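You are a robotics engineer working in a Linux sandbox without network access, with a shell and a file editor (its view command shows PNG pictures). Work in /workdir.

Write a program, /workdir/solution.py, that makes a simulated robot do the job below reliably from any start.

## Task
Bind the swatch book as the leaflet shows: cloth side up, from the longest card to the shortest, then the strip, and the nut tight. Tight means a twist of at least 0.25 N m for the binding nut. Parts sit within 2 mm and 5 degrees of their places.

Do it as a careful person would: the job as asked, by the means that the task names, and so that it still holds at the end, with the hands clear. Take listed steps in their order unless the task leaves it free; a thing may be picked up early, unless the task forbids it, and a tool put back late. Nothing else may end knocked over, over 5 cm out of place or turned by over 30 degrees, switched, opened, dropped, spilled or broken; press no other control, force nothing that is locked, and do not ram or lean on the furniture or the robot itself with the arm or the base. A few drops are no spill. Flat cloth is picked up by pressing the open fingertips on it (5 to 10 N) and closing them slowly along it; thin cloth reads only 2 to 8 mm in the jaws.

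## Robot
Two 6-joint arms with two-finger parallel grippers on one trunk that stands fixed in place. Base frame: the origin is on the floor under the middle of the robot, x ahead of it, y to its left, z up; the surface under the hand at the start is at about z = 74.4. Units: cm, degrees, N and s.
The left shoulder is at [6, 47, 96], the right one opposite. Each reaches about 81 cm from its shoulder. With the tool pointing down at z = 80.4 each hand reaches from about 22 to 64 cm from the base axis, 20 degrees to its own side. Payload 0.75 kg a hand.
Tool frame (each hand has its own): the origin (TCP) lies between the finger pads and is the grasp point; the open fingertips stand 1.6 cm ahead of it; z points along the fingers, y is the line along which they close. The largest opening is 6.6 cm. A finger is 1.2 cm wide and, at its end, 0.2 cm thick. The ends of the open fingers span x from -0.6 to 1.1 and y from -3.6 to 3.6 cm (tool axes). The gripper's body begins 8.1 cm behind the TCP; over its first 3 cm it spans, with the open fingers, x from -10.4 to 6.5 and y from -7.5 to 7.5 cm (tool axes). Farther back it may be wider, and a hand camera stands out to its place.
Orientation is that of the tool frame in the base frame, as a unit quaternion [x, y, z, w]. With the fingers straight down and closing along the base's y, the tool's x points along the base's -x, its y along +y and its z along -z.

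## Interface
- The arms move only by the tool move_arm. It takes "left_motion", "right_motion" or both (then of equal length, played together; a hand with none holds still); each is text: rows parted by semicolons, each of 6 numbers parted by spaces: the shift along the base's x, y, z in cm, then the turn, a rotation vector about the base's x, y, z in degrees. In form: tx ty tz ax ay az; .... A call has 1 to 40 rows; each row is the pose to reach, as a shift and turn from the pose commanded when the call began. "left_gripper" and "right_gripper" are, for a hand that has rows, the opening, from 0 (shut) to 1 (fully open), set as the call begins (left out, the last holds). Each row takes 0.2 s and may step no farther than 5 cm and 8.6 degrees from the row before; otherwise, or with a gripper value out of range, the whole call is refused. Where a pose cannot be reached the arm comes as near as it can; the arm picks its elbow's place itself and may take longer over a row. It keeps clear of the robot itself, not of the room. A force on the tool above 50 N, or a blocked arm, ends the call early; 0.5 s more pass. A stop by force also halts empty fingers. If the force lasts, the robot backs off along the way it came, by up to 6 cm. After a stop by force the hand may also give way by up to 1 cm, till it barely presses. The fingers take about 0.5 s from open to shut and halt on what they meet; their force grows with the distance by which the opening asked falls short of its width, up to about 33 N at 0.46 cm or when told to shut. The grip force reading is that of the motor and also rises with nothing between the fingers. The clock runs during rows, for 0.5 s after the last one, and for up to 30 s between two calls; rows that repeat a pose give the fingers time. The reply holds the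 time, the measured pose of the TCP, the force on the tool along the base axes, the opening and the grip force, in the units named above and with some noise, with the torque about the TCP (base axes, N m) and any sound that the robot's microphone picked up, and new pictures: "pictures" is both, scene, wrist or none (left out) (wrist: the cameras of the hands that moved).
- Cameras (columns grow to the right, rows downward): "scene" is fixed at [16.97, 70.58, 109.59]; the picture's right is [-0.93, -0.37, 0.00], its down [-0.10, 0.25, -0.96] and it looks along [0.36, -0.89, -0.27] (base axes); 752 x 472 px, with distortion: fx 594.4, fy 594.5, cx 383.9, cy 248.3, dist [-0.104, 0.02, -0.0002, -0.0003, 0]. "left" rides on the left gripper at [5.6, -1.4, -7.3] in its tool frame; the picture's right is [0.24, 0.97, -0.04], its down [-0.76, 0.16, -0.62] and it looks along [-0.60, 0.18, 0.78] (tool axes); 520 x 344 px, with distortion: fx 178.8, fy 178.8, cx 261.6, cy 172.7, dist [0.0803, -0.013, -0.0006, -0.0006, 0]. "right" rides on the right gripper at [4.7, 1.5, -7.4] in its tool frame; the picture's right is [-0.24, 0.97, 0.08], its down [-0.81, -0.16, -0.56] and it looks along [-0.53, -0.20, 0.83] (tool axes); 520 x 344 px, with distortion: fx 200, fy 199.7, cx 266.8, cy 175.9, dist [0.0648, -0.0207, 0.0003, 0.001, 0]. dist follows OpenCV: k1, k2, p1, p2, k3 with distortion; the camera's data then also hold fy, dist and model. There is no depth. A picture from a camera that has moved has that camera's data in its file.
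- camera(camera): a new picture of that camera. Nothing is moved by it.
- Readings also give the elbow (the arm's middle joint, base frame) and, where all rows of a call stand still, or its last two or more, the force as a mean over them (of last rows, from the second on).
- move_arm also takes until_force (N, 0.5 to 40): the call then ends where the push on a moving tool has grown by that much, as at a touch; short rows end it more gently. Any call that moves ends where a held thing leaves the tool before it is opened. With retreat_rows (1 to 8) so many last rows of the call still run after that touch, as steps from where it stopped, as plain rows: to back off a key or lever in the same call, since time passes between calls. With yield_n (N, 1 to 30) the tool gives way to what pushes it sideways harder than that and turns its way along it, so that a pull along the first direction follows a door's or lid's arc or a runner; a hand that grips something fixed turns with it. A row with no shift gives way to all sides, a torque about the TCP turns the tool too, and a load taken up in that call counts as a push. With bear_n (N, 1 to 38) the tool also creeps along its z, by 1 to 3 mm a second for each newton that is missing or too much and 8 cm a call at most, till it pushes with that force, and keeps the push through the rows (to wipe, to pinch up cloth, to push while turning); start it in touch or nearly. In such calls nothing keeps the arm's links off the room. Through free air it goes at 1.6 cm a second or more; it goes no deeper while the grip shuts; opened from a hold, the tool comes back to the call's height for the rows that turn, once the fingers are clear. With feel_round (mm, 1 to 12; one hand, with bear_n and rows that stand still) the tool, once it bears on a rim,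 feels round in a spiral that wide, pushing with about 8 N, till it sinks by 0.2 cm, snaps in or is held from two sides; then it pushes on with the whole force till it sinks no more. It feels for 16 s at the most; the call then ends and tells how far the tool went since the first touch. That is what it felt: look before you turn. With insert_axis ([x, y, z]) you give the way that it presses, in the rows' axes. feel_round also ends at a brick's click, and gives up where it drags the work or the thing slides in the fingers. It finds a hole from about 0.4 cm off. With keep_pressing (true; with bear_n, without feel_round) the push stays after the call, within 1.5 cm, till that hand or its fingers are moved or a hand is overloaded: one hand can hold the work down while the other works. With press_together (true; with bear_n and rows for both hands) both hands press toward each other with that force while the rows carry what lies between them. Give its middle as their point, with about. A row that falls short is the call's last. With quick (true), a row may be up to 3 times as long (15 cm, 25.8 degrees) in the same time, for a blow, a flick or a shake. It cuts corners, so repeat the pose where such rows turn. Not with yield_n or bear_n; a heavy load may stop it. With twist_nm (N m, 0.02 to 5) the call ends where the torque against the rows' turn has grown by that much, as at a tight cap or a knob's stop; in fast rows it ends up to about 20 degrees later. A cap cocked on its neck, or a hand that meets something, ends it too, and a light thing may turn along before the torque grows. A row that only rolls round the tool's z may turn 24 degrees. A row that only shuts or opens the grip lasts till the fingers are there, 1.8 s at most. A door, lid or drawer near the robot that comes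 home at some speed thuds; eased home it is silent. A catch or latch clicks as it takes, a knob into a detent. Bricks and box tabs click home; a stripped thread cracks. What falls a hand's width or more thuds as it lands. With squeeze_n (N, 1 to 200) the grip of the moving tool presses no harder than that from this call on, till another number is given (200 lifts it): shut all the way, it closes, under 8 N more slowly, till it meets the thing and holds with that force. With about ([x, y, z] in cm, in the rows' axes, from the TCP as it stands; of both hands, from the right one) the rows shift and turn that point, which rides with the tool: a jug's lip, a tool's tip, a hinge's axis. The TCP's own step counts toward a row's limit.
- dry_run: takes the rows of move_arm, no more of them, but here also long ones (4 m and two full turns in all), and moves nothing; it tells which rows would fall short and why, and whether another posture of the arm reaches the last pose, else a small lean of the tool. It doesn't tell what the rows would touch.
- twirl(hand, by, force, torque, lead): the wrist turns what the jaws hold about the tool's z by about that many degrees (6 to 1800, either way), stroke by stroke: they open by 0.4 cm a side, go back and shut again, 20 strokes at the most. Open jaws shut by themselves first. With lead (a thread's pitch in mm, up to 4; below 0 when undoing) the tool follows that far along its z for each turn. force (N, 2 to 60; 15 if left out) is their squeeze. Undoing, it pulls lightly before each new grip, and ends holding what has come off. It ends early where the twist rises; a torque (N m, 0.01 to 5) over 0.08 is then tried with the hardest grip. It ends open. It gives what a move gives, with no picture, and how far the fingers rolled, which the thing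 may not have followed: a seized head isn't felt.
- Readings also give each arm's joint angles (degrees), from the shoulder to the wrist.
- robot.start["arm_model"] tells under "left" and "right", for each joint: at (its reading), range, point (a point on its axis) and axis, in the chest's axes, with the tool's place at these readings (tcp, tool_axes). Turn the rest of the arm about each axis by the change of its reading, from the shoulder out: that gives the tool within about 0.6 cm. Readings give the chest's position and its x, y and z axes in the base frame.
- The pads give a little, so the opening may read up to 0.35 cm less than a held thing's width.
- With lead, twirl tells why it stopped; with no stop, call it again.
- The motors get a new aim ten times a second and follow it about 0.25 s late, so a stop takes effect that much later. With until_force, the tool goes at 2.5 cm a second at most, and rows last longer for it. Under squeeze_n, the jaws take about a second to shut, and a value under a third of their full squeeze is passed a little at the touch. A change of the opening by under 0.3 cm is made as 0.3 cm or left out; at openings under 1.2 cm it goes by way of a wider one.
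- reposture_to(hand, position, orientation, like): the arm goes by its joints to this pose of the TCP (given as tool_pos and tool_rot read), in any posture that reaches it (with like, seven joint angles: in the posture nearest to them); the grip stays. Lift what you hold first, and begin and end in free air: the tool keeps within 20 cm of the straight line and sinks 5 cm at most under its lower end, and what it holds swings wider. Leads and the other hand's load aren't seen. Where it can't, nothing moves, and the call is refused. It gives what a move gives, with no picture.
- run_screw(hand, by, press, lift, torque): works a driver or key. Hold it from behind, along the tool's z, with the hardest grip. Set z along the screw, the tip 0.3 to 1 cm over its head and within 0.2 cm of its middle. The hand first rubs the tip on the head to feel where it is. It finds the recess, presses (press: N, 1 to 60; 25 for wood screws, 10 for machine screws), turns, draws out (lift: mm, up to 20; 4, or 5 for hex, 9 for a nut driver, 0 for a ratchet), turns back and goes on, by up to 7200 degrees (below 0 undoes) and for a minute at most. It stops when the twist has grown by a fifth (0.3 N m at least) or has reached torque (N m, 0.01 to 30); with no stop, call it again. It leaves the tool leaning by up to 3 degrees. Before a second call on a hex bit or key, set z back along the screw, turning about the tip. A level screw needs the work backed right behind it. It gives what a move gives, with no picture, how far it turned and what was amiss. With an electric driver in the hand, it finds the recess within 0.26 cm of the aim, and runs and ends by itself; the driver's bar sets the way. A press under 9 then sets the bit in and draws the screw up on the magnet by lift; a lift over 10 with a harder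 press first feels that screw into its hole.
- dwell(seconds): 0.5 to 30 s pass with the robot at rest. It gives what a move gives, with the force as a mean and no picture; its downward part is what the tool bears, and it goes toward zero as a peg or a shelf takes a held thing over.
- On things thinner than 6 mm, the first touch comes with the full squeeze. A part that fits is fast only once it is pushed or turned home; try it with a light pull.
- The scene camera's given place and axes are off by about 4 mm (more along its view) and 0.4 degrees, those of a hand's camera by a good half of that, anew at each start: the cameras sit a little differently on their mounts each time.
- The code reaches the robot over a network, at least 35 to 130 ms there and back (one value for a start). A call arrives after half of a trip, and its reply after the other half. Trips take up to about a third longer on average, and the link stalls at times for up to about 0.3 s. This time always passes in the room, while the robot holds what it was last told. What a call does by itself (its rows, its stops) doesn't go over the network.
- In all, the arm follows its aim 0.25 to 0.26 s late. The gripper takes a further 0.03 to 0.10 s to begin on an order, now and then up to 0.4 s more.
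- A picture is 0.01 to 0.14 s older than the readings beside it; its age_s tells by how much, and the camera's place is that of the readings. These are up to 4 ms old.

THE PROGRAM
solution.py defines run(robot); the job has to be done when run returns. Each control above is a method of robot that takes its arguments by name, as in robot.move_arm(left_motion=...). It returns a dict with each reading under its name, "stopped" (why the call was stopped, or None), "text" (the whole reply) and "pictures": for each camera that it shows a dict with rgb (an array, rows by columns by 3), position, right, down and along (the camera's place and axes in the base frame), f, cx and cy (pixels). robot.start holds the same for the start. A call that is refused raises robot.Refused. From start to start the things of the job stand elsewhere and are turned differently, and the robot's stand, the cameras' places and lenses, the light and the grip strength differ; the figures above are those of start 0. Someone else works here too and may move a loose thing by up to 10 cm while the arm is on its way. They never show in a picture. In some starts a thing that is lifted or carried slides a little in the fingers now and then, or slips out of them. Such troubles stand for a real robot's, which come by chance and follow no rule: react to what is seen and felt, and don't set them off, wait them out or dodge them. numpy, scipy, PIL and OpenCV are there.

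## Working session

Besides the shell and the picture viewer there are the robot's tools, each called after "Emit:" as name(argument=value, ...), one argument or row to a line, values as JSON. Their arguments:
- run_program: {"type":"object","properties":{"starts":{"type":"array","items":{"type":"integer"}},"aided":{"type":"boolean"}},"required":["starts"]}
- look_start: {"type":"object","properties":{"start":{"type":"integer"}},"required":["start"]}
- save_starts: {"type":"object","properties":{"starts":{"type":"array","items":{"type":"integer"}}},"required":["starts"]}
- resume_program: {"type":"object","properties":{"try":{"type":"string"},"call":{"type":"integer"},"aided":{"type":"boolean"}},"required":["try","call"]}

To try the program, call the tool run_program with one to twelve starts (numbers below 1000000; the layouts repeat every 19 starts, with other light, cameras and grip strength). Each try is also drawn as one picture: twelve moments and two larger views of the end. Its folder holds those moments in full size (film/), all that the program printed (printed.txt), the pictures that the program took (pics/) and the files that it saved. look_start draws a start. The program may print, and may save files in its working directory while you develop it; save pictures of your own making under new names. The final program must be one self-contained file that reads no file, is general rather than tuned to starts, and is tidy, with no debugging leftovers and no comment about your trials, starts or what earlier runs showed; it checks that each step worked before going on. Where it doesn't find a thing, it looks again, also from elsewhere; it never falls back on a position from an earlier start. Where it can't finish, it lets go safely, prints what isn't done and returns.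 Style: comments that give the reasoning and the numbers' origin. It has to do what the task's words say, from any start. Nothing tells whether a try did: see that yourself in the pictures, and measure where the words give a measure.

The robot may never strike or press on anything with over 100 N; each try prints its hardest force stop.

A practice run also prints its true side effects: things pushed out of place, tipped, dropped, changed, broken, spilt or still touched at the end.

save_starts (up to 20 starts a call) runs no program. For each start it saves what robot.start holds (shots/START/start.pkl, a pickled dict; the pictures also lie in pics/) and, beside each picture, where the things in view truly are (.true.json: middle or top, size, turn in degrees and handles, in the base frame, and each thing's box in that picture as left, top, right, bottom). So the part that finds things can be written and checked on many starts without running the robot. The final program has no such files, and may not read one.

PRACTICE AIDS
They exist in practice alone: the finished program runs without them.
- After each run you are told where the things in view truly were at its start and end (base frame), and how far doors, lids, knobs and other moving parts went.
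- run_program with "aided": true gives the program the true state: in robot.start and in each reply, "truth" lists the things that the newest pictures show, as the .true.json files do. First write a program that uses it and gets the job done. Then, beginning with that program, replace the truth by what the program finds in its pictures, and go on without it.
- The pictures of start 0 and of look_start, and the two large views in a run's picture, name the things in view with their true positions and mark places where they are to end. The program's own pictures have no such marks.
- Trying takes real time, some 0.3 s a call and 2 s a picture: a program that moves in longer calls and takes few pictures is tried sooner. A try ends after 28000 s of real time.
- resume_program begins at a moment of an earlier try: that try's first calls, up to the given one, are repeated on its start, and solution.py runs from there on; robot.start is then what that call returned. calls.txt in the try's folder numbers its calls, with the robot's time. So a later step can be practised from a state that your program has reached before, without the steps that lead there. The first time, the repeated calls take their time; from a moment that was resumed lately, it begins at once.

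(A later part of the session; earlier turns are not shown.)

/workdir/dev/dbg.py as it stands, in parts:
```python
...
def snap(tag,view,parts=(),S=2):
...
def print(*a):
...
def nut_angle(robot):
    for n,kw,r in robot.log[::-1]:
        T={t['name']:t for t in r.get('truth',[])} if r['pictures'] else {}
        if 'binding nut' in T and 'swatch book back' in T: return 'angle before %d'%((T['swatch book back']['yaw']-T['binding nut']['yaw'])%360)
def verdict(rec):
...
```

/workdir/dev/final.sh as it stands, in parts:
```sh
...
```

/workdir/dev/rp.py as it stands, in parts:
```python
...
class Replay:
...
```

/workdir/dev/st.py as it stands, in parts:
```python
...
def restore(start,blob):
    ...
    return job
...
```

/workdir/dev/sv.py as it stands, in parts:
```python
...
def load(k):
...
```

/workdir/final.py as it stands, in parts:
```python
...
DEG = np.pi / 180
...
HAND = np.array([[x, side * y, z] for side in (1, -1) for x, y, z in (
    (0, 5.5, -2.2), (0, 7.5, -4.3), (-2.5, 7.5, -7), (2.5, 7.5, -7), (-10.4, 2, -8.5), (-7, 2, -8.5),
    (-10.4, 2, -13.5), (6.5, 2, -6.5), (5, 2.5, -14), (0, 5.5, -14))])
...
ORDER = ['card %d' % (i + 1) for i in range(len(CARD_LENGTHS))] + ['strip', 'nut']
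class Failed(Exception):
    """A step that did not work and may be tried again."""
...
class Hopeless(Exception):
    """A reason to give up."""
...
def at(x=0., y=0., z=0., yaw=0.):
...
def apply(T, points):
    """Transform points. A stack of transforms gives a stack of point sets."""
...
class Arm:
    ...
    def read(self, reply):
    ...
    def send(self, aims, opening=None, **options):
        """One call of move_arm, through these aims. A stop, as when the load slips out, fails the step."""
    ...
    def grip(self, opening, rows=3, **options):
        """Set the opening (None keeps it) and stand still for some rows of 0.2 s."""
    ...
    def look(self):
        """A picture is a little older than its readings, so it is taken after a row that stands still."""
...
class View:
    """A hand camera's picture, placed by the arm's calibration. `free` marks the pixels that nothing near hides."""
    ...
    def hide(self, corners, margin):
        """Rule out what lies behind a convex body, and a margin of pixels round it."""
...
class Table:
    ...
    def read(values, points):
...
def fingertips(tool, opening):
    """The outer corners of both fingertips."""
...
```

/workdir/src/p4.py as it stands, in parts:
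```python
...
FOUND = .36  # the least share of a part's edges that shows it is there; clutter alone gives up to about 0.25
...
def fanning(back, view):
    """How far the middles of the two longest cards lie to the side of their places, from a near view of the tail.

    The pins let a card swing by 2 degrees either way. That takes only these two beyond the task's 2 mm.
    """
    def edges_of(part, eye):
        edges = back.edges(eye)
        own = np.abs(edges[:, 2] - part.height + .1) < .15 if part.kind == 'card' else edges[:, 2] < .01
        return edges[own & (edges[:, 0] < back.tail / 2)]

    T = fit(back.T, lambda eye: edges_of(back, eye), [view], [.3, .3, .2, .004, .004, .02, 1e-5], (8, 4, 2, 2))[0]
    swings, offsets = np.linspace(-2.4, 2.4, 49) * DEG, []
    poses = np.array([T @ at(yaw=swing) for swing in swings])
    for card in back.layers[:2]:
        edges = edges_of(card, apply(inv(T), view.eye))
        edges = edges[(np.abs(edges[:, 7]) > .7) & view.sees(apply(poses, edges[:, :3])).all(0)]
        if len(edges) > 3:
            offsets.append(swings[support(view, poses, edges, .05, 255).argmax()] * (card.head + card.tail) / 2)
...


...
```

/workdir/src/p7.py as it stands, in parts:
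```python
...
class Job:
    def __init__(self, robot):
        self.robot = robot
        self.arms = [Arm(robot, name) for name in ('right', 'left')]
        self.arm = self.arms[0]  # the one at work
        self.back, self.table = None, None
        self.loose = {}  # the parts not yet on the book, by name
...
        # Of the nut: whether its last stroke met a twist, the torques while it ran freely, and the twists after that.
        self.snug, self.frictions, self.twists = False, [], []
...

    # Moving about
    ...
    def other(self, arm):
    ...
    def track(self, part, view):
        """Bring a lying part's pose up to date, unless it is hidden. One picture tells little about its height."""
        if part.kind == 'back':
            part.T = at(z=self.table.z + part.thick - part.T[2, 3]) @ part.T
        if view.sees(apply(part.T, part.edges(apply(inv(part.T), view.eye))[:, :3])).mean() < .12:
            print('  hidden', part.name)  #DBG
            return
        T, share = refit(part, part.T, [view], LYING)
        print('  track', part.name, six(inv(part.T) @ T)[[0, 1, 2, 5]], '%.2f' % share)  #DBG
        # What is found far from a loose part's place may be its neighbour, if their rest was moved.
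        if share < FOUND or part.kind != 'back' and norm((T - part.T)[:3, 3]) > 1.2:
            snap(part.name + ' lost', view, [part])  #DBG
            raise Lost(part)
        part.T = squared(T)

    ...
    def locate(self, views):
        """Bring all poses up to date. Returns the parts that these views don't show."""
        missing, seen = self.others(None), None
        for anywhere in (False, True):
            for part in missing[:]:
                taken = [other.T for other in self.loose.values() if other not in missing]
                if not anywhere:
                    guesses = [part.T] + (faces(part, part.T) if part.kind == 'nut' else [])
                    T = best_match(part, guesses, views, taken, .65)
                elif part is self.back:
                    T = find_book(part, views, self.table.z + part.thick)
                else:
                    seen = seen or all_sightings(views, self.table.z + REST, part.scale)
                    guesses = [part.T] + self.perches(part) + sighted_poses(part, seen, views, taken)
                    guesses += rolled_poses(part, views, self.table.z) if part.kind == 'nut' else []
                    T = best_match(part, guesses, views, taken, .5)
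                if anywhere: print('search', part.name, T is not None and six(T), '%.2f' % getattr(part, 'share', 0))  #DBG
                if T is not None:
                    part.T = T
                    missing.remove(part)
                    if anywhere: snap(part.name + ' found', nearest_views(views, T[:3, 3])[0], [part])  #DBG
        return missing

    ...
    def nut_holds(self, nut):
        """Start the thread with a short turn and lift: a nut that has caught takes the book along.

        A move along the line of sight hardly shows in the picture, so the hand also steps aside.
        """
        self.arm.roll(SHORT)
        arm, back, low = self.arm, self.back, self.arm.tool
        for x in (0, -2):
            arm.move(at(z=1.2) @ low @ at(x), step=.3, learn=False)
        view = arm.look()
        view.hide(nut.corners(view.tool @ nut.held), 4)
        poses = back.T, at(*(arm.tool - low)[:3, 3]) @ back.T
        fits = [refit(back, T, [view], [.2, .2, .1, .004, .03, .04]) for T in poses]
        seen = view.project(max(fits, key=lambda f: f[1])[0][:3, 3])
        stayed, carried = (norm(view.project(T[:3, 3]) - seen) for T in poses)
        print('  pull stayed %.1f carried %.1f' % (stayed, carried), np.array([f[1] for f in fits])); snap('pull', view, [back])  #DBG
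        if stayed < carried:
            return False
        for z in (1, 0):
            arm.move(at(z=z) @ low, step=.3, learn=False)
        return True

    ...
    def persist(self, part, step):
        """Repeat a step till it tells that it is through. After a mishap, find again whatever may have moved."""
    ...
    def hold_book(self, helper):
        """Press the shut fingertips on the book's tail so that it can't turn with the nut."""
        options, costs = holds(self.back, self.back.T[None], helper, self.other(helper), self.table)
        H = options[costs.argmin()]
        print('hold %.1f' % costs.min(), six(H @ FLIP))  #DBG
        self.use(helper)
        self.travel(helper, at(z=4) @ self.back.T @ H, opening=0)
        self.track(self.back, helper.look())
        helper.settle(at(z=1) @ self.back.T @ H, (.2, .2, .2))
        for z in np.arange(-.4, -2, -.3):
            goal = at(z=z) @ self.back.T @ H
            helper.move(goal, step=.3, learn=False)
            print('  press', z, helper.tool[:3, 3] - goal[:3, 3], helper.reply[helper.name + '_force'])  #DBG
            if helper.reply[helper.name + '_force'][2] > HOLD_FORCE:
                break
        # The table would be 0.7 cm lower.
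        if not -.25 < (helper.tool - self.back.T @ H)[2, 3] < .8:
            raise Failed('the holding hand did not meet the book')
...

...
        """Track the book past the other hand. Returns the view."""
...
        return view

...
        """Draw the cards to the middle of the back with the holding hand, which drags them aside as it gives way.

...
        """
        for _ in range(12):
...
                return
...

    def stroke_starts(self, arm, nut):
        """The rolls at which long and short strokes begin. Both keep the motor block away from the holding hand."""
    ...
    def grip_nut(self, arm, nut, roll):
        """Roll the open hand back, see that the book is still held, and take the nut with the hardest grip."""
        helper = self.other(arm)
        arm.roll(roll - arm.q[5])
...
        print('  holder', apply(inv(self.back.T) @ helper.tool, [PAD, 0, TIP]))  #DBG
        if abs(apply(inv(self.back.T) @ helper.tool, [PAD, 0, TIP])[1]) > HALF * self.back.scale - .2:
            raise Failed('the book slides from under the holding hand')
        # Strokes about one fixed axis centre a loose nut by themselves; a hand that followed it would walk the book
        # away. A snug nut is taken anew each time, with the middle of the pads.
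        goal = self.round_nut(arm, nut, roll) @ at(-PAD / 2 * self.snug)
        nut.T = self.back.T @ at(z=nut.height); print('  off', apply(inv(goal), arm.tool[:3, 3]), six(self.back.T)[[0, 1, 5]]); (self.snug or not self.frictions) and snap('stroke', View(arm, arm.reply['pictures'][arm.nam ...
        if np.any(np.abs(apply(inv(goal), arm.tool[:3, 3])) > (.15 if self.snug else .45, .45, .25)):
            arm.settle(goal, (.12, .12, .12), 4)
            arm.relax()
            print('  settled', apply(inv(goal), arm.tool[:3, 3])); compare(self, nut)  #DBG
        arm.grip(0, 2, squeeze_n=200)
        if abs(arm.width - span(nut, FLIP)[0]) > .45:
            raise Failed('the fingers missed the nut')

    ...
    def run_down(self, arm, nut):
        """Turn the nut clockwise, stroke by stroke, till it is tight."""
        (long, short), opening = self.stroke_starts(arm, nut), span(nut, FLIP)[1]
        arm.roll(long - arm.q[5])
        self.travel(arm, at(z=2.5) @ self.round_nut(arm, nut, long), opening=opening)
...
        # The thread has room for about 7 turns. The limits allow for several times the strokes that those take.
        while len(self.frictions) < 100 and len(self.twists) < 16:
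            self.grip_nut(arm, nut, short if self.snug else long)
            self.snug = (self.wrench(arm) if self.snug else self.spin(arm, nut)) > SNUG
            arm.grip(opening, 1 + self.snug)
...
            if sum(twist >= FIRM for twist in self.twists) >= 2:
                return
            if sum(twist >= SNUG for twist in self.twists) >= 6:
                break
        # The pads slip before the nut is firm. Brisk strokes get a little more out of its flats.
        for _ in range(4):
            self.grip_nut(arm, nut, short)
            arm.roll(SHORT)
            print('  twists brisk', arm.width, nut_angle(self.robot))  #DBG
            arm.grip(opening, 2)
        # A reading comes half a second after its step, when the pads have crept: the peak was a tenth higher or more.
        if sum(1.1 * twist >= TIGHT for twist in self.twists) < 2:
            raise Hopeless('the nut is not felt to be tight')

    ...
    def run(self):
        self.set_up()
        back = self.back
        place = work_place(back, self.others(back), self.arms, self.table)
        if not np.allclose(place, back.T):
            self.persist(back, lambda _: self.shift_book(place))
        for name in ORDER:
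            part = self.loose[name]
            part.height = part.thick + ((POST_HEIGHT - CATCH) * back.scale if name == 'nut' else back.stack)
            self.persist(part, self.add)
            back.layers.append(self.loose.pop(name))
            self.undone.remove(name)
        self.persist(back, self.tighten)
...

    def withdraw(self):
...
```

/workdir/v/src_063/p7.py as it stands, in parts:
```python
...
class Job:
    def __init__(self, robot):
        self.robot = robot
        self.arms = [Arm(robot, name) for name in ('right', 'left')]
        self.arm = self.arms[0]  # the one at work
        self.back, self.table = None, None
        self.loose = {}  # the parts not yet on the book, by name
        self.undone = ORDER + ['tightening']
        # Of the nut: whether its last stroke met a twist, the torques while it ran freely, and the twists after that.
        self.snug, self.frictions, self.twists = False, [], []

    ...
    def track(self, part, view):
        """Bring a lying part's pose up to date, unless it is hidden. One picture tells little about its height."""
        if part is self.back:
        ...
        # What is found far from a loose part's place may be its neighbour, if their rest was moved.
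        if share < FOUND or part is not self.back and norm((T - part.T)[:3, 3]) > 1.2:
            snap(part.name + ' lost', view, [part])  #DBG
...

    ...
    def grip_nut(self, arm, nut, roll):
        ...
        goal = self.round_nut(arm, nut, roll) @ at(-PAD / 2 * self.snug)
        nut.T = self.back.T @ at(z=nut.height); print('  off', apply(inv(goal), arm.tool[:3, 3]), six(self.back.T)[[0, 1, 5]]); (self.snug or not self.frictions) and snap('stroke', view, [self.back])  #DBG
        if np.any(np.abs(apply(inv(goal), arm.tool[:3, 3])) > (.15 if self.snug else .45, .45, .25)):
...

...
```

```bash
cd /workdir && python - <<'E'
p='src/p7.py'
s=open(p).read()
def rep(a,b):
    global s
    assert s.count(a)==1,a
    s=s.replace(a,b)
rep("self.undone = ORDER + ['tightening']","self.undone = ORDER + ['tightening', 'squaring']")
rep("""        self.snug, self.frictions, self.twists = False, [], []
""","""        self.snug, self.frictions, self.twists = False, [], []
        # Of the longest cards: how far they were last seen beside their places, and how far they have been drawn.
        self.offsets, self.drawn = [], 0.
""")
rep("""        if part is self.back:
            part.T = at(z=self.table.z""","""        if part.kind == 'back':
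            part.T = at(z=self.table.z""")
rep("share < FOUND or part is not self.back and norm","share < FOUND or part.kind != 'back' and norm")
rep("""            raise Failed('the holding hand did not meet the book')

""","""            raise Failed('the holding hand did not meet the book')
        self.drawn = 0.
        self.square_up(helper, self.back)

    def watch(self, arm, book):
        \"\"\"Track the book past the other hand. Returns the view.\"\"\"
        view, tool = arm.look(), self.other(arm).tool
        view.hide(np.r_[apply(tool, HAND), fingertips(tool, self.other(arm).width)], 3)
        self.track(book, view)
        return view

    def square_up(self, helper, book):
        \"\"\"Draw the cards to the middle of the back with the holding hand, which drags them aside as it gives way.

        A snug nut clamps them. On a slippery table the whole book slides instead, so the way is limited to 2 cm.
        \"\"\"
        for _ in range(12):
            self.offsets = fanning(book, self.watch(helper, book))
            print('  fan', np.array(self.offsets), 'drawn %.1f' % self.drawn, fan(self.robot), helper.reply[helper.name + '_force'])  #DBG
            # A step of the tails moves the middles by under 1 mm, so it can't jump over the band that is aimed at.
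            step = -np.copysign(.2, np.mean(self.offsets))
            if abs(np.mean(self.offsets)) < .06 or self.snug or abs(self.drawn + step) > 2.1:
                return
            helper.send([at(*step * book.T[:3, 1]) @ helper.aim])
            self.drawn += step

""")
rep("""        view = arm.look()
        view.hide(np.r_[apply(helper.tool, HAND), fingertips(helper.tool, 0)], 3)
        self.track(self.back, view)
""","""        self.watch(arm, self.back)
""")
rep("snap('stroke', view, [self.back])","snap('stroke', View(arm, arm.reply['pictures'][arm.name]), [self.back])")
rep("""        # The thread has room for about 7 turns.""","""        pinned = copy.copy(self.back)  # the book as the holding hand's camera has it, some millimetres elsewhere
        # The thread has room for about 7 turns.""")
rep("""            arm.grip(opening, 1 + self.snug)
""","""            arm.grip(opening, 1 + self.snug)
            self.square_up(self.other(arm), pinned)
""")
rep("""        self.persist(back, self.tighten)
""","""        self.persist(back, self.tighten)
        self.undone.remove('tightening')
        if np.abs(self.offsets).max() > .17:  # the task's 2 mm, less what the play in the holes may add unseen
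            raise Hopeless('a card is clamped askew')
""")
open(p,'w').write(s)
p='src/p4.py'
s=open(p).read()
rep("    return offsets\n","    return offsets or [0.]  # what can't be seen is left as it lies\n")
open(p,'w').write(s)
E
cat >> dev/dbg.py <<'E'

def fan(robot):
    for n,kw,r in robot.log[::-1]:
        T={t['name'].split()[0]:t for t in r.get('truth',[])}
        if 'swatch' in T and 'green' in T:
            b=T['swatch']; a=b['yaw']*DEG; v=-np.array([np.cos(a),np.sin(a),0])
            return 'true %s book %s %d'%(np.array([np.subtract(T[k]['centre'],b['centre'])@v for k in ('green','cream','red') if k in T]),b['centre'][:2],b['yaw'])
E
sh dev/final.sh; sh dev/mk.sh; awk 'length>120' final.py | head
cd dev && cat > c10.py <<'E'
# dry test of square_up on the logged drag
from st import *
job=restore(108,open('/workdir/v/s108.pkl','rb').read()); L=pickle.load(open('/workdir/runs/066_start108/log.pkl','rb'))
r=Replay(L); r.k=13; r.log=L[:14]; job.robot=r
for a in job.arms: a.robot=r; a.read(L[13][2]); a.aim=a.reading
h=job.arms['left_motion' in L[14][1]]
job.square_up(h,copy.copy(job.back))
E
python c10.py | tail -8
```

```text
undefined set() unused {'_'}
1998 final.py
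  track back [-0.06  0.12  0.05 -0.29] 0.79
  fan [0.14 0.07] drawn -1.4 true [0.18 0.06 0.03] book [42.8, 0.0] 110 [-13.1, 10.9, 14.8]
  track back [-0.01  0.03  0.05 -0.08] 0.78
  fan [0.14 0.07] drawn -1.6 true [0.18 0.06 0.03] book [42.8, 0.0] 110 [10.6, -5.1, 12.8]
  track back [ 0.   -0.02  0.04 -0.12] 0.80
  fan [0.14 0.07] drawn -1.8 true [0.18 0.06 0.03] book [42.8, 0.0] 110 [12.3, -8.0, 10.5]
  track back [ 0.01 -0.01  0.05  0.09] 0.80
  fan [0.14 0.07] drawn -2.0 true [0.18 0.06 0.03] book [42.8, 0.0] 110 [15.2, -10.2, 9.0]
```

Emit:
run_program(
  starts=[113,115,117,120,76,81],
  aided=true,
)

```text
start 113: the program ran to its end; ended at 971 s after 674 calls; force stops 0; side effects: none; picture: runs/067_start113/film.png
truly, at the start (base frame, cm): swatch book back middle [32.5, -0.9, 75.3], turned 87.0 degrees; green satin swatch middle [48.5, -18.1, 75.0], turned 86.0 degrees; cream cotton swatch middle [29.3, 20.6, 75.0], turned 95.0 degrees; red satin swatch middle [50.0, -27.6, 75.0], turned 81.0 degrees; grey wool swatch middle [34.3, -25.7, 75.0], turned 80.0 degrees; purple lining swatch middle [45.6, 21.4, 75.0], turned -92.0 degrees; black crepe swatch middle [32.7, -17.0, 75.0], turned -103.0 degrees; binding strip middle [43.0, 12.8, 75.3], turned -84.0 degrees; binding nut middle [51.8, 5.0, 73.9], turned 95.0 degrees; card rest middle [42.8, -22.2, 74.0], turned -94.0 degrees; card rest middle [36.7, 16.5, 74.0], turned -84.0 degrees; jar lid middle [40.6, 34.0, 74.3], turned -130.0 degrees; orange tray middle [34.9, -43.5, 74.3], turned -104.0 degrees; nozzle slider middle [28.7, 38.6, 74.5], turned -43.0 degrees; chalk jar middle [36.2, 44.3, 75.6], turned -64.0 degrees; leaflet middle [70.5, 1.8, 87.0], turned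 -87.0 degrees
truly, at the end (base frame, cm): swatch book back middle [33.1, -3.5, 75.3], turned 49.0 degrees; green satin swatch middle [32.8, -3.2, 73.8], turned 49.0 degrees; cream cotton swatch middle [32.0, -2.5, 74.1], turned 48.0 degrees; red satin swatch middle [31.3, -1.8, 74.4], turned 49.0 degrees; grey wool swatch middle [30.4, -1.2, 74.7], turned 47.0 degrees; purple lining swatch middle [29.7, -0.4, 75.1], turned 48.0 degrees; black crepe swatch middle [28.9, 0.3, 75.4], turned 48.0 degrees; binding strip middle [27.4, 1.7, 76.0], turned 48.0 degrees; binding nut middle [27.3, 1.6, 77.1], turned -75.0 degrees; nozzle slider middle [28.7, 38.6, 74.5], turned -43.0 degrees; chalk jar middle [36.2, 44.3, 75.6], turned -64.0 degrees; orange tray middle [34.9, -43.5, 74.3], turned -104.0 degrees; jar lid middle [40.6, 34.0, 74.3], turned -130.0 degrees; puffer bulb middle [42.9, 45.3, 76.0], turned -37.0 degrees; card rest middle [36.7, 16.5, 74.0], turned -84.0 degrees; card rest middle [42.8, -22.2, 74.0], turned -94.0 degrees
VERDICT  strip OFF [-0.1 -0.2  0.2] ['the card 3 is not where it was'] ['The swatch book is bound.']

start 115: the program ran to its end; ended at 865 s after 617 calls; force stops 0; side effects: none; picture: runs/067_start115/film.png
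truly, at the start (base frame, cm): swatch book back middle [37.5, -3.2, 75.7], turned 109.0 degrees; green satin swatch middle [49.1, 22.1, 75.5], turned 98.0 degrees; cream cotton swatch middle [39.9, -18.1, 75.5], turned 98.0 degrees; red satin swatch middle [51.3, 14.2, 75.5], turned 98.0 degrees; grey wool swatch middle [35.5, 13.6, 75.5], turned 79.0 degrees; purple lining swatch middle [55.0, -16.1, 75.5], turned 103.0 degrees; black crepe swatch middle [33.3, 22.1, 75.5], turned 76.0 degrees; binding strip middle [51.5, -25.6, 75.7], turned -118.0 degrees; binding nut middle [46.0, -21.3, 74.8], turned 179.0 degrees; card rest middle [43.8, 17.8, 74.5], turned -89.0 degrees; card rest middle [47.0, -21.5, 74.5], turned -82.0 degrees; jar lid middle [46.4, 34.8, 74.8], turned -78.0 degrees; orange tray middle [45.3, -41.8, 74.8], turned -45.0 degrees; nozzle slider middle [33.0, 38.7, 74.9], turned -111.0 degrees; puffer bulb middle [57.2, 36.4, 76.4], turned -124.0 degrees; chalk jar middle [44.0, 47.1, 76.0], turned -59.0 degrees
truly, at the end (base frame, cm): swatch book back middle [38.5, -3.4, 75.7], turned 109.0 degrees; green satin swatch middle [38.2, -3.4, 74.3], turned 109.0 degrees; cream cotton swatch middle [37.2, -3.8, 74.5], turned 109.0 degrees; red satin swatch middle [36.3, -4.1, 74.8], turned 109.0 degrees; grey wool swatch middle [35.4, -4.4, 75.1], turned 109.0 degrees; purple lining swatch middle [34.5, -4.7, 75.4], turned 110.0 degrees; black crepe swatch middle [33.5, -5.0, 75.7], turned 110.0 degrees; binding strip middle [31.7, -5.6, 76.2], turned -72.0 degrees; binding nut middle [31.7, -5.7, 77.3], turned -22.0 degrees; nozzle slider middle [33.0, 38.7, 74.9], turned -111.0 degrees; jar lid middle [46.4, 34.8, 74.8], turned -78.0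 degrees; chalk jar middle [44.0, 47.1, 76.0], turned -59.0 degrees; orange tray middle [45.3, -41.8, 74.8], turned -45.0 degrees; card rest middle [43.8, 17.8, 74.5], turned -89.0 degrees; tension nut middle [29.9, -59.3, 74.4], turned -140.0 degrees; card rest middle [47.0, -21.5, 74.5], turned -82.0 degrees
VERDICT ok [] ['The swatch book is bound.']

start 117: the program ran to its end; ended at 999 s after 717 calls; force stops 0; side effects: none; picture: runs/067_start117/film.png
truly, at the start (base frame, cm): swatch book back middle [51.6, 4.0, 75.2], turned -92.0 degrees; green satin swatch middle [57.8, 23.4, 74.8], turned -114.0 degrees; cream cotton swatch middle [40.3, -10.6, 74.8], turned 79.0 degrees; red satin swatch middle [58.0, 14.0, 74.8], turned -112.0 degrees; grey wool swatch middle [43.3, 17.5, 74.8], turned 88.0 degrees; purple lining swatch middle [56.4, -11.9, 74.8], turned -90.0 degrees; black crepe swatch middle [43.5, 26.6, 74.8], turned 84.0 degrees; binding strip middle [50.2, -20.7, 75.0], turned 81.0 degrees; binding nut middle [36.6, -18.5, 75.4], turned 123.0 degrees; card rest middle [46.5, -15.5, 73.8], turned -96.0 degrees; card rest middle [51.9, 20.2, 73.8], turned -104.0 degrees; jar lid middle [57.0, 36.4, 74.2], turned -57.0 degrees; chalk jar middle [54.5, 44.1, 75.4], turned -90.0 degrees; orange tray middle [37.8, -38.9, 74.3], turned -95.0 degrees; nozzle slider middle [46.5, 49.6, 74.3], turned -134.0 degrees
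truly, at the end (base frame, cm): swatch book back middle [42.0, 2.9, 75.2], turned 127.0 degrees; green satin swatch middle [41.8, 2.7, 73.7], turned 127.0 degrees; cream cotton swatch middle [40.8, 2.1, 74.0], turned 128.0 degrees; red satin swatch middle [40.0, 1.5, 74.3], turned 128.0 degrees; grey wool swatch middle [39.1, 0.9, 74.6], turned 128.0 degrees; purple lining swatch middle [38.4, 0.2, 74.9], turned 127.0 degrees; black crepe swatch middle [37.5, -0.4, 75.2], turned 127.0 degrees; binding strip middle [35.9, -1.7, 75.8], turned 127.0 degrees; binding nut middle [35.9, -1.6, 76.9], turned 8.0 degrees; orange tray middle [37.8, -38.9, 74.3], turned -95.0 degrees; tension nut middle [33.0, -49.4, 73.8], turned -134.0 degrees; nozzle slider middle [46.5, 49.6, 74.3], turned -134.0 degrees; card rest middle [46.5, -15.5, 73.8], turned -96.0 degrees; card rest middle [51.9, 20.2, 73.8], turned -104.0 degrees; chalk jar middle [54.5, 44.1, 75.4], turned -90.0 degrees; jar lid middle [57.0, 36.4, 74.2], turned -57.0 degrees
VERDICT ok [] ['The swatch book is bound.']

start 120: the program ran to its end; ended at 890 s after 604 calls; force stops 0; side effects: none; picture: runs/067_start120/film.png
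truly, at the start (base frame, cm): swatch book back middle [47.3, -3.1, 75.2], turned -67.0 degrees; green satin swatch middle [51.9, 19.0, 74.7], turned 93.0 degrees; cream cotton swatch middle [39.5, -20.4, 74.7], turned 89.0 degrees; red satin swatch middle [53.0, 9.5, 74.7], turned 99.0 degrees; grey wool swatch middle [39.2, 8.8, 74.7], turned 102.0 degrees; purple lining swatch middle [54.5, -19.8, 74.7], turned -81.0 degrees; black crepe swatch middle [37.4, 19.0, 74.7], turned 81.0 degrees; binding strip middle [52.3, -28.4, 74.9], turned -124.0 degrees; binding nut middle [57.4, -27.8, 75.3], turned -36.0 degrees; card rest middle [46.7, 14.0, 73.8], turned -90.0 degrees; card rest middle [46.2, -24.6, 73.8], turned -87.0 degrees; jar lid middle [46.7, 31.6, 74.3], turned -40.0 degrees; nozzle slider middle [34.9, 35.1, 74.4], turned -80.0 degrees; puffer bulb middle [52.9, 30.7, 76.0], turned -95.0 degrees; orange tray middle [50.9, -45.4, 74.3], turned -123.0 degrees; chalk jar middle [51.9, 41.1, 75.5], turned -90.0 degrees
truly, at the end (base frame, cm): swatch book back middle [42.6, -5.1, 75.2], turned 78.0 degrees; green satin swatch middle [42.2, -5.1, 73.7], turned 77.0 degrees; cream cotton swatch middle [41.2, -4.8, 74.0], turned 77.0 degrees; red satin swatch middle [40.2, -4.6, 74.3], turned 77.0 degrees; grey wool swatch middle [39.2, -4.3, 74.7], turned 77.0 degrees; purple lining swatch middle [38.1, -4.1, 75.0], turned 77.0 degrees; black crepe swatch middle [37.2, -3.9, 75.3], turned 77.0 degrees; binding strip middle [35.1, -3.4, 75.9], turned -103.0 degrees; binding nut middle [35.1, -3.5, 77.0], turned -153.0 degrees; nozzle slider middle [34.9, 35.1, 74.4], turned -80.0 degrees; card rest middle [46.3, -24.6, 73.8], turned -87.0 degrees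; tension nut middle [34.0, -58.9, 73.8], turned -124.0 degrees; orange tray middle [50.9, -45.4, 74.3], turned -123.0 degrees; card rest middle [46.7, 14.0, 73.8], turned -90.0 degrees; hem marker foot middle [52.9, 56.5, 75.6], turned -131.0 degrees
VERDICT ok [] ['The swatch book is bound.']

start 76: the program ran to its end; ended at 1081 s after 764 calls; force stops 0; side effects: none; picture: runs/067_start76/film.png
truly, at the start (base frame, cm): swatch book back middle [48.1, -1.4, 76.6], turned -94.0 degrees; green satin swatch middle [55.0, -11.3, 76.3], turned -87.0 degrees; cream cotton swatch middle [43.7, 16.6, 76.3], turned 85.0 degrees; red satin swatch middle [57.8, -19.5, 76.3], turned 102.0 degrees; grey wool swatch middle [43.6, -19.8, 76.3], turned -87.0 degrees; purple lining swatch middle [58.8, 16.5, 76.3], turned -73.0 degrees; black crepe swatch middle [41.1, -11.3, 76.3], turned 97.0 degrees; binding strip middle [55.3, 7.7, 76.5], turned -88.0 degrees; binding nut middle [45.9, -27.9, 75.1], turned -15.0 degrees; card rest middle [50.0, 11.9, 75.3], turned -88.0 degrees; card rest middle [50.6, -15.6, 75.3], turned -87.0 degrees; orange tray middle [56.3, -37.5, 75.7], turned -29.0 degrees; jar lid middle [52.8, 33.7, 75.6], turned -106.0 degrees; nozzle slider middle [39.9, 43.7, 75.8], turned -78.0 degrees
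truly, at the end (base frame, cm): swatch book back middle [46.6, 0.6, 76.6], turned 77.0 degrees; green satin swatch middle [46.3, 0.6, 75.1], turned 76.0 degrees; cream cotton swatch middle [45.2, 0.9, 75.4], turned 76.0 degrees; red satin swatch middle [44.2, 1.1, 75.7], turned 76.0 degrees; grey wool swatch middle [43.2, 1.4, 76.0], turned 76.0 degrees; purple lining swatch middle [42.2, 1.6, 76.3], turned 76.0 degrees; black crepe swatch middle [41.2, 1.9, 76.6], turned 76.0 degrees; binding strip middle [39.3, 2.4, 77.2], turned -104.0 degrees; binding nut middle [39.2, 2.3, 78.3], turned 76.0 degrees; nozzle slider middle [39.9, 43.7, 75.8], turned -78.0 degrees; chalk jar middle [48.2, 48.1, 76.9], turned -133.0 degrees; jar lid middle [52.8, 33.7, 75.6], turned -106.0 degrees; puffer bulb middle [53.6, 43.9, 77.4], turned -92.0 degrees; card rest middle [50.6, -15.6, 75.3], turned -87.0 degrees; orange tray middle [56.3, -37.5, 75.7], turned -29.0 degrees; hem marker foot middle [43.9, 60.2, 77.0], turned -88.0 degrees
VERDICT ok [] ['The swatch book is bound.']

start 81: the program ran to its end; ended at 1111 s after 716 calls; force stops 0; side effects: none; picture: runs/067_start81/film.png
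truly, at the start (base frame, cm): swatch book back middle [43.4, -12.8, 76.7], turned -75.0 degrees; green satin swatch middle [55.2, 8.8, 76.2], turned 57.0 degrees; cream cotton swatch middle [41.6, -25.0, 76.2], turned -104.0 degrees; red satin swatch middle [50.9, 0.5, 76.2], turned -127.0 degrees; grey wool swatch middle [39.8, 10.1, 76.2], turned -138.0 degrees; purple lining swatch middle [57.0, -26.4, 76.2], turned 94.0 degrees; black crepe swatch middle [43.4, 18.8, 76.2], turned -138.0 degrees; binding strip middle [52.2, -34.2, 76.4], turned -152.0 degrees; binding nut middle [30.2, -24.0, 75.2], turned -13.0 degrees; card rest middle [48.0, -30.0, 75.2], turned -96.0 degrees; card rest middle [48.6, 8.7, 75.2], turned -130.0 degrees; orange tray middle [37.8, -52.5, 75.7], turned -107.0 degrees; jar lid middle [48.0, 26.3, 75.7], turned -108.0 degrees; leaflet middle [80.2, -19.1, 88.4], turned -108.0 degrees; puffer bulb middle [61.8, 22.9, 77.4], turned -125.0 degrees; nozzle slider middle [43.5, 34.9, 75.8], turned -95.0 degrees
truly, at the end (base frame, cm): swatch book back middle [36.7, -7.6, 76.7], turned 2.0 degrees; green satin swatch middle [36.7, -7.2, 75.2], turned 3.0 degrees; cream cotton swatch middle [36.6, -6.1, 75.5], turned 3.0 degrees; red satin swatch middle [36.6, -5.1, 75.8], turned 2.0 degrees; grey wool swatch middle [36.6, -4.0, 76.1], turned 2.0 degrees; purple lining swatch middle [36.6, -3.0, 76.4], turned 3.0 degrees; black crepe swatch middle [36.5, -1.9, 76.7], turned 2.0 degrees; binding strip middle [36.5, 0.1, 77.3], turned -178.0 degrees; binding nut middle [36.4, 0.2, 78.5], turned -17.0 degrees; nozzle slider middle [43.5, 34.9, 75.8], turned -95.0 degrees; orange tray middle [37.8, -52.5, 75.7], turned -107.0 degrees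; card rest middle [48.1, -29.9, 75.2], turned -96.0 degrees; jar lid middle [48.0, 26.3, 75.7], turned -108.0 degrees; tension nut middle [30.0, -65.9, 75.3], turned -52.0 degrees; chalk jar middle [58.2, 35.1, 76.9], turned -111.0 degrees; card rest middle [48.6, 8.7, 75.2], turned -130.0 degrees
VERDICT ok ['the nut is not where it was'] ['The swatch book is bound.']
```

```bash
cd /workdir; cat > dev/c11.py <<'E'
import re,sys,glob,numpy as np
for f in sorted(glob.glob('/workdir/runs/%s*/log.txt'%sys.argv[1])):
    R=[]
    for l in open(f):
        m=re.match(r' fan \[(.*?)\] drawn (\S+) true \[(.*?)\] book \[(.*?)\] (\S+) ',l)
        if m: R.append((np.array(m[1].split(),float),float(m[2]),np.array(m[3].split(),float),m[5]))
        elif l.startswith((' spin',' twists')) and R: R.append(None)
    print(f.split('/')[3]); print('  ',' '.join('|' if r is None else '%d,%d'%tuple((np.r_[r[0],9][:2]*100).round())+('(%.1f)'%r[1] if i and R[i-1] else '') for i,r in enumerate(R)))
    Q=[r for r in R if r]; print('   last8 seen',np.mean([r[0] for r in Q[-8:]],0).round(2),'true',np.mean([r[2] for r in Q[-8:]],0).round(2),'yaw',Q[0][3],Q[-1][3])
E
python dev/c11.py 067; grep -h twists runs/067*/log.txt | awk '{printf "%s; ", $0} END{print ""}' | sed 's/ twists//g; s/angle before //g' | fold -w 220
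```

```text
067_start113
   -10,-14 -14,-17(0.2) -14,-18(0.4) -14,-17(0.6) -12,-14(0.8) -8,-12(1.0) -4,-8(1.2) | 3,-2 | 3,-2 | 3,0 | 3,1 | 4,-1 | 4,0 | 4,-1 | 4,0 | 4,0 | 4,-1 | 4,-1 | 4,-1 | 3,-1 | 3,-2 | 1,-2 | 3,-2 | 1,-2 | 1,-2 | 1,-2 | 1,-2 | 1,-2
   last8 seen [ 0.01 -0.02] true [-0.   -0.04 -0.06] yaw 49 49
067_start115
   12,12 13,13(-0.2) 13,13(-0.4) 11,12(-0.6) 8,10(-0.8) 6,6(-1.0) | 1,2 | 0,2 | 0,2 | 0,1 | 0,2 | 0,2 | 0,1 | -1,1 | -1,-1 | -1,-1 | -1,-2 | -1,-1 | -1,-2 | -1,-2 | -2,-2 | -2,-3 | -2,-2 | -2,-3 | -4,-4 | -4,-3 | -4,-4 | -4,-3 | -4,-3 | -4,-4 | -4,-4
   last8 seen [-0.04 -0.04] true [-0.08 -0.02 -0.01] yaw 108 109
067_start117
   20,14 20,14(-0.2) 19,13(-0.4) 18,12(-0.6) 14,8(-0.8) 9,3(-1.0) 4,0(-1.2) | -6,-5 | -8,-6 -8,-6(-1.0) -6,-6(-0.8) -4,-3(-0.6) | 0,-1 | 1,1 | 1,1 | 1,1 | 3,2 | 3,1 | 3,2 | 3,2 | 3,2 | 3,1 | 3,1 | 3,2 | 3,1 | 3,-5 | 3,-5 | 3,-5 | 3,-5 | 3,-5 | 3,-5 | 3,-5 | 3,-5 | 3,-5 | | | |
   last8 seen [ 0.03 -0.05] true [ 0.06 -0.04 -0.07] yaw 128 127
067_start120
   -31,-17 -31,-17(0.2) -31,-17(0.4) -31,-17(0.6) -30,-14(0.8) -28,-13(1.0) -15,-4(1.2) -10,0(1.4) | -3,7 | -3,7 | -1,8 | 0,8 | 0,7 | 1,8 | 3,9 | 4,7 | 4,7 | 4,6 | 5,4 | 5,4 | 5,4 | 5,6 | 5,4 | 5,6 | 6,6 | 6,4 | 6,6 | 6,6
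   last8 seen [0.06 0.05] true [0.06 0.02 0.02] yaw 79 78
067_start76
   -13,-5 -13,-6(0.2) -13,-6(0.4) -13,-6(0.6) -11,-5(0.8) -9,-3(1.0) | -1,-3 | 1,-2 | 3,0 | 4,2 | 5,3 | 8,4 | 8,3 | 8,2 | 9,3 | 9,5 9,5(0.8) 9,5(0.6) 8,4(0.4) | 5,2 | 5,3 | 4,3 | 4,2 | 5,4 | 4,4 | 3,4 | 4,4 | 4,6 | 5,6 | 6,6 | 6,7 | 6,7 | 6,7 | 6,6 | 6,6 | 6,7 | | | |
   last8 seen [0.06 0.06] true [0.1  0.06 0.04] yaw 96 78
067_start81
   -6,-6 -9,-7(0.2) -10,-8(0.4) -10,-8(0.6) -9,-7(0.8) -8,-6(1.0) -5,-3(1.2) | 1,2 | 3,4 | 4,3 | 4,3 | 5,4 | 5,4 | 5,4 | 5,4 | 5,6 | 5,6 | 6,6 6,7(1.0) 8,7(0.8) 6,7(0.6) 5,6(0.4) | 1,1 | 0,0 | 0,0 | -1,-1 | -1,-1 | -1,-1 | -1,-1 | -1,-1 | -1,-1
   last8 seen [-0.01 -0.01] true [0.01 0.02 0.02] yaw 6 2
 [0.21 0.22 0.26 0.3 0.34 0.31] 2.48 85;  [0.32 0.34 0.43] 2.51 107;  [0.1 0.21 0.39 0.42] 2.51 120;  [0.18 0.16 0.07 0.21 0.29 0.26] 2.28 82;  [0.23 0.26 0.33 0.35 0.4 0.37] 2.3 96;  [0.35 0.3 0.29 0.23 0.17 0.36] 2.28 
124;  [0.37 0.41] 2.3 126;  [0.19 0.18 0.23 0.22 0.3 0.3 ] 2.43 65;  [0.3 0.31 0.27 0.22 0.12 0.09] 2.43 94;  [0.33 0.34 0.36 0.33 0.23 0.13] 2.5 101;  [0.07 0.13 0.31 0.32 0.18 0.19] 2.5 109;  [0.08 0.07 0.33 0.34 0.21 
0.21] 2.5 110;  [ 0.12 -0.02 0.26 0.42 0.3 0.23] 2.5 112;  brisk 2.46 112;  brisk 2.46 118;  brisk 2.46 118;  brisk 2.46 118;  [0.19 0.24 0.23 0.25 0.28 0.29] 2.52 176;  [0.3 0.31 0.42 0.4 ] 2.52 204;  [0.38 0.38 0.32 0.
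48] 2.48 223;  [0.19 0.19 0.12 0.07 0.18 0.15] 2.4 306;  [0.24 0.21 0.24 0.3 0.31 0.26] 2.42 318;  [0.37 0.32 0.3 0.3 0.21 0.09] 2.46 342;  [0.02 0.18 0.33 0.34 0.23 0.17] 2.46 354;  [0.06 0.06 0.26 0.32 0.22 0.22] 2.46 
356;  [0.11 0.07 0.23 0.35 0.28 0.14] 2.46 357;  brisk 2.46 356;  brisk 2.44 0;  brisk 2.44 1;  brisk 2.44 1;  [0.27 0.22 0.27 0.32 0.35 0.32] 2.5 333;  [0.3 0.42 0.39] 2.51 359;  [0.07 0.17 0.35 0.31 0.26 0.25] 2.54 11;
  [0.05 0.05 0.2 0.4 0.51] 2.5 12; 
```

```bash
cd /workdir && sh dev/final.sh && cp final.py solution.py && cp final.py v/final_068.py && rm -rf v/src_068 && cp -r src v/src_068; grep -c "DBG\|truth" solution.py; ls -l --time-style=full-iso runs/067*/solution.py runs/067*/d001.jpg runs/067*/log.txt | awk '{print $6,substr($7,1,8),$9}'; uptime
```

```text
undefined set() unused {'_'}
1998 final.py
0
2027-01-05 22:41:43 runs/067_start113/d001.jpg
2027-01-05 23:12:35 runs/067_start113/log.txt
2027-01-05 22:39:18 runs/067_start113/solution.py
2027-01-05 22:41:39 runs/067_start115/d001.jpg
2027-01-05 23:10:04 runs/067_start115/log.txt
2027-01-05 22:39:18 runs/067_start115/solution.py
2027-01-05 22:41:19 runs/067_start117/d001.jpg
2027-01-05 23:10:50 runs/067_start117/log.txt
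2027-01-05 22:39:18 runs/067_start117/solution.py
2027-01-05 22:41:55 runs/067_start120/d001.jpg
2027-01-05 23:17:32 runs/067_start120/log.txt
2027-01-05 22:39:45 runs/067_start120/solution.py
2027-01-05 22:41:56 runs/067_start76/d001.jpg
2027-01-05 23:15:20 runs/067_start76/log.txt
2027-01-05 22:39:47 runs/067_start76/solution.py
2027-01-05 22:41:47 runs/067_start81/d001.jpg
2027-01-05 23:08:10 runs/067_start81/log.txt
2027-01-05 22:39:20 runs/067_start81/solution.py
 05:22:37 up 1 day, 15:40,  0 users,  load average: 0.00, 0.00, 0.00
```

Emit:
save_starts(
  starts=[117],
)

```text
shots/117: start.pkl, pics/000_scene.true.json, pics/000_right.true.json, pics/000_left.true.json
```

```bash
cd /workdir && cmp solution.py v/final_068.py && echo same
```

```text
same
```

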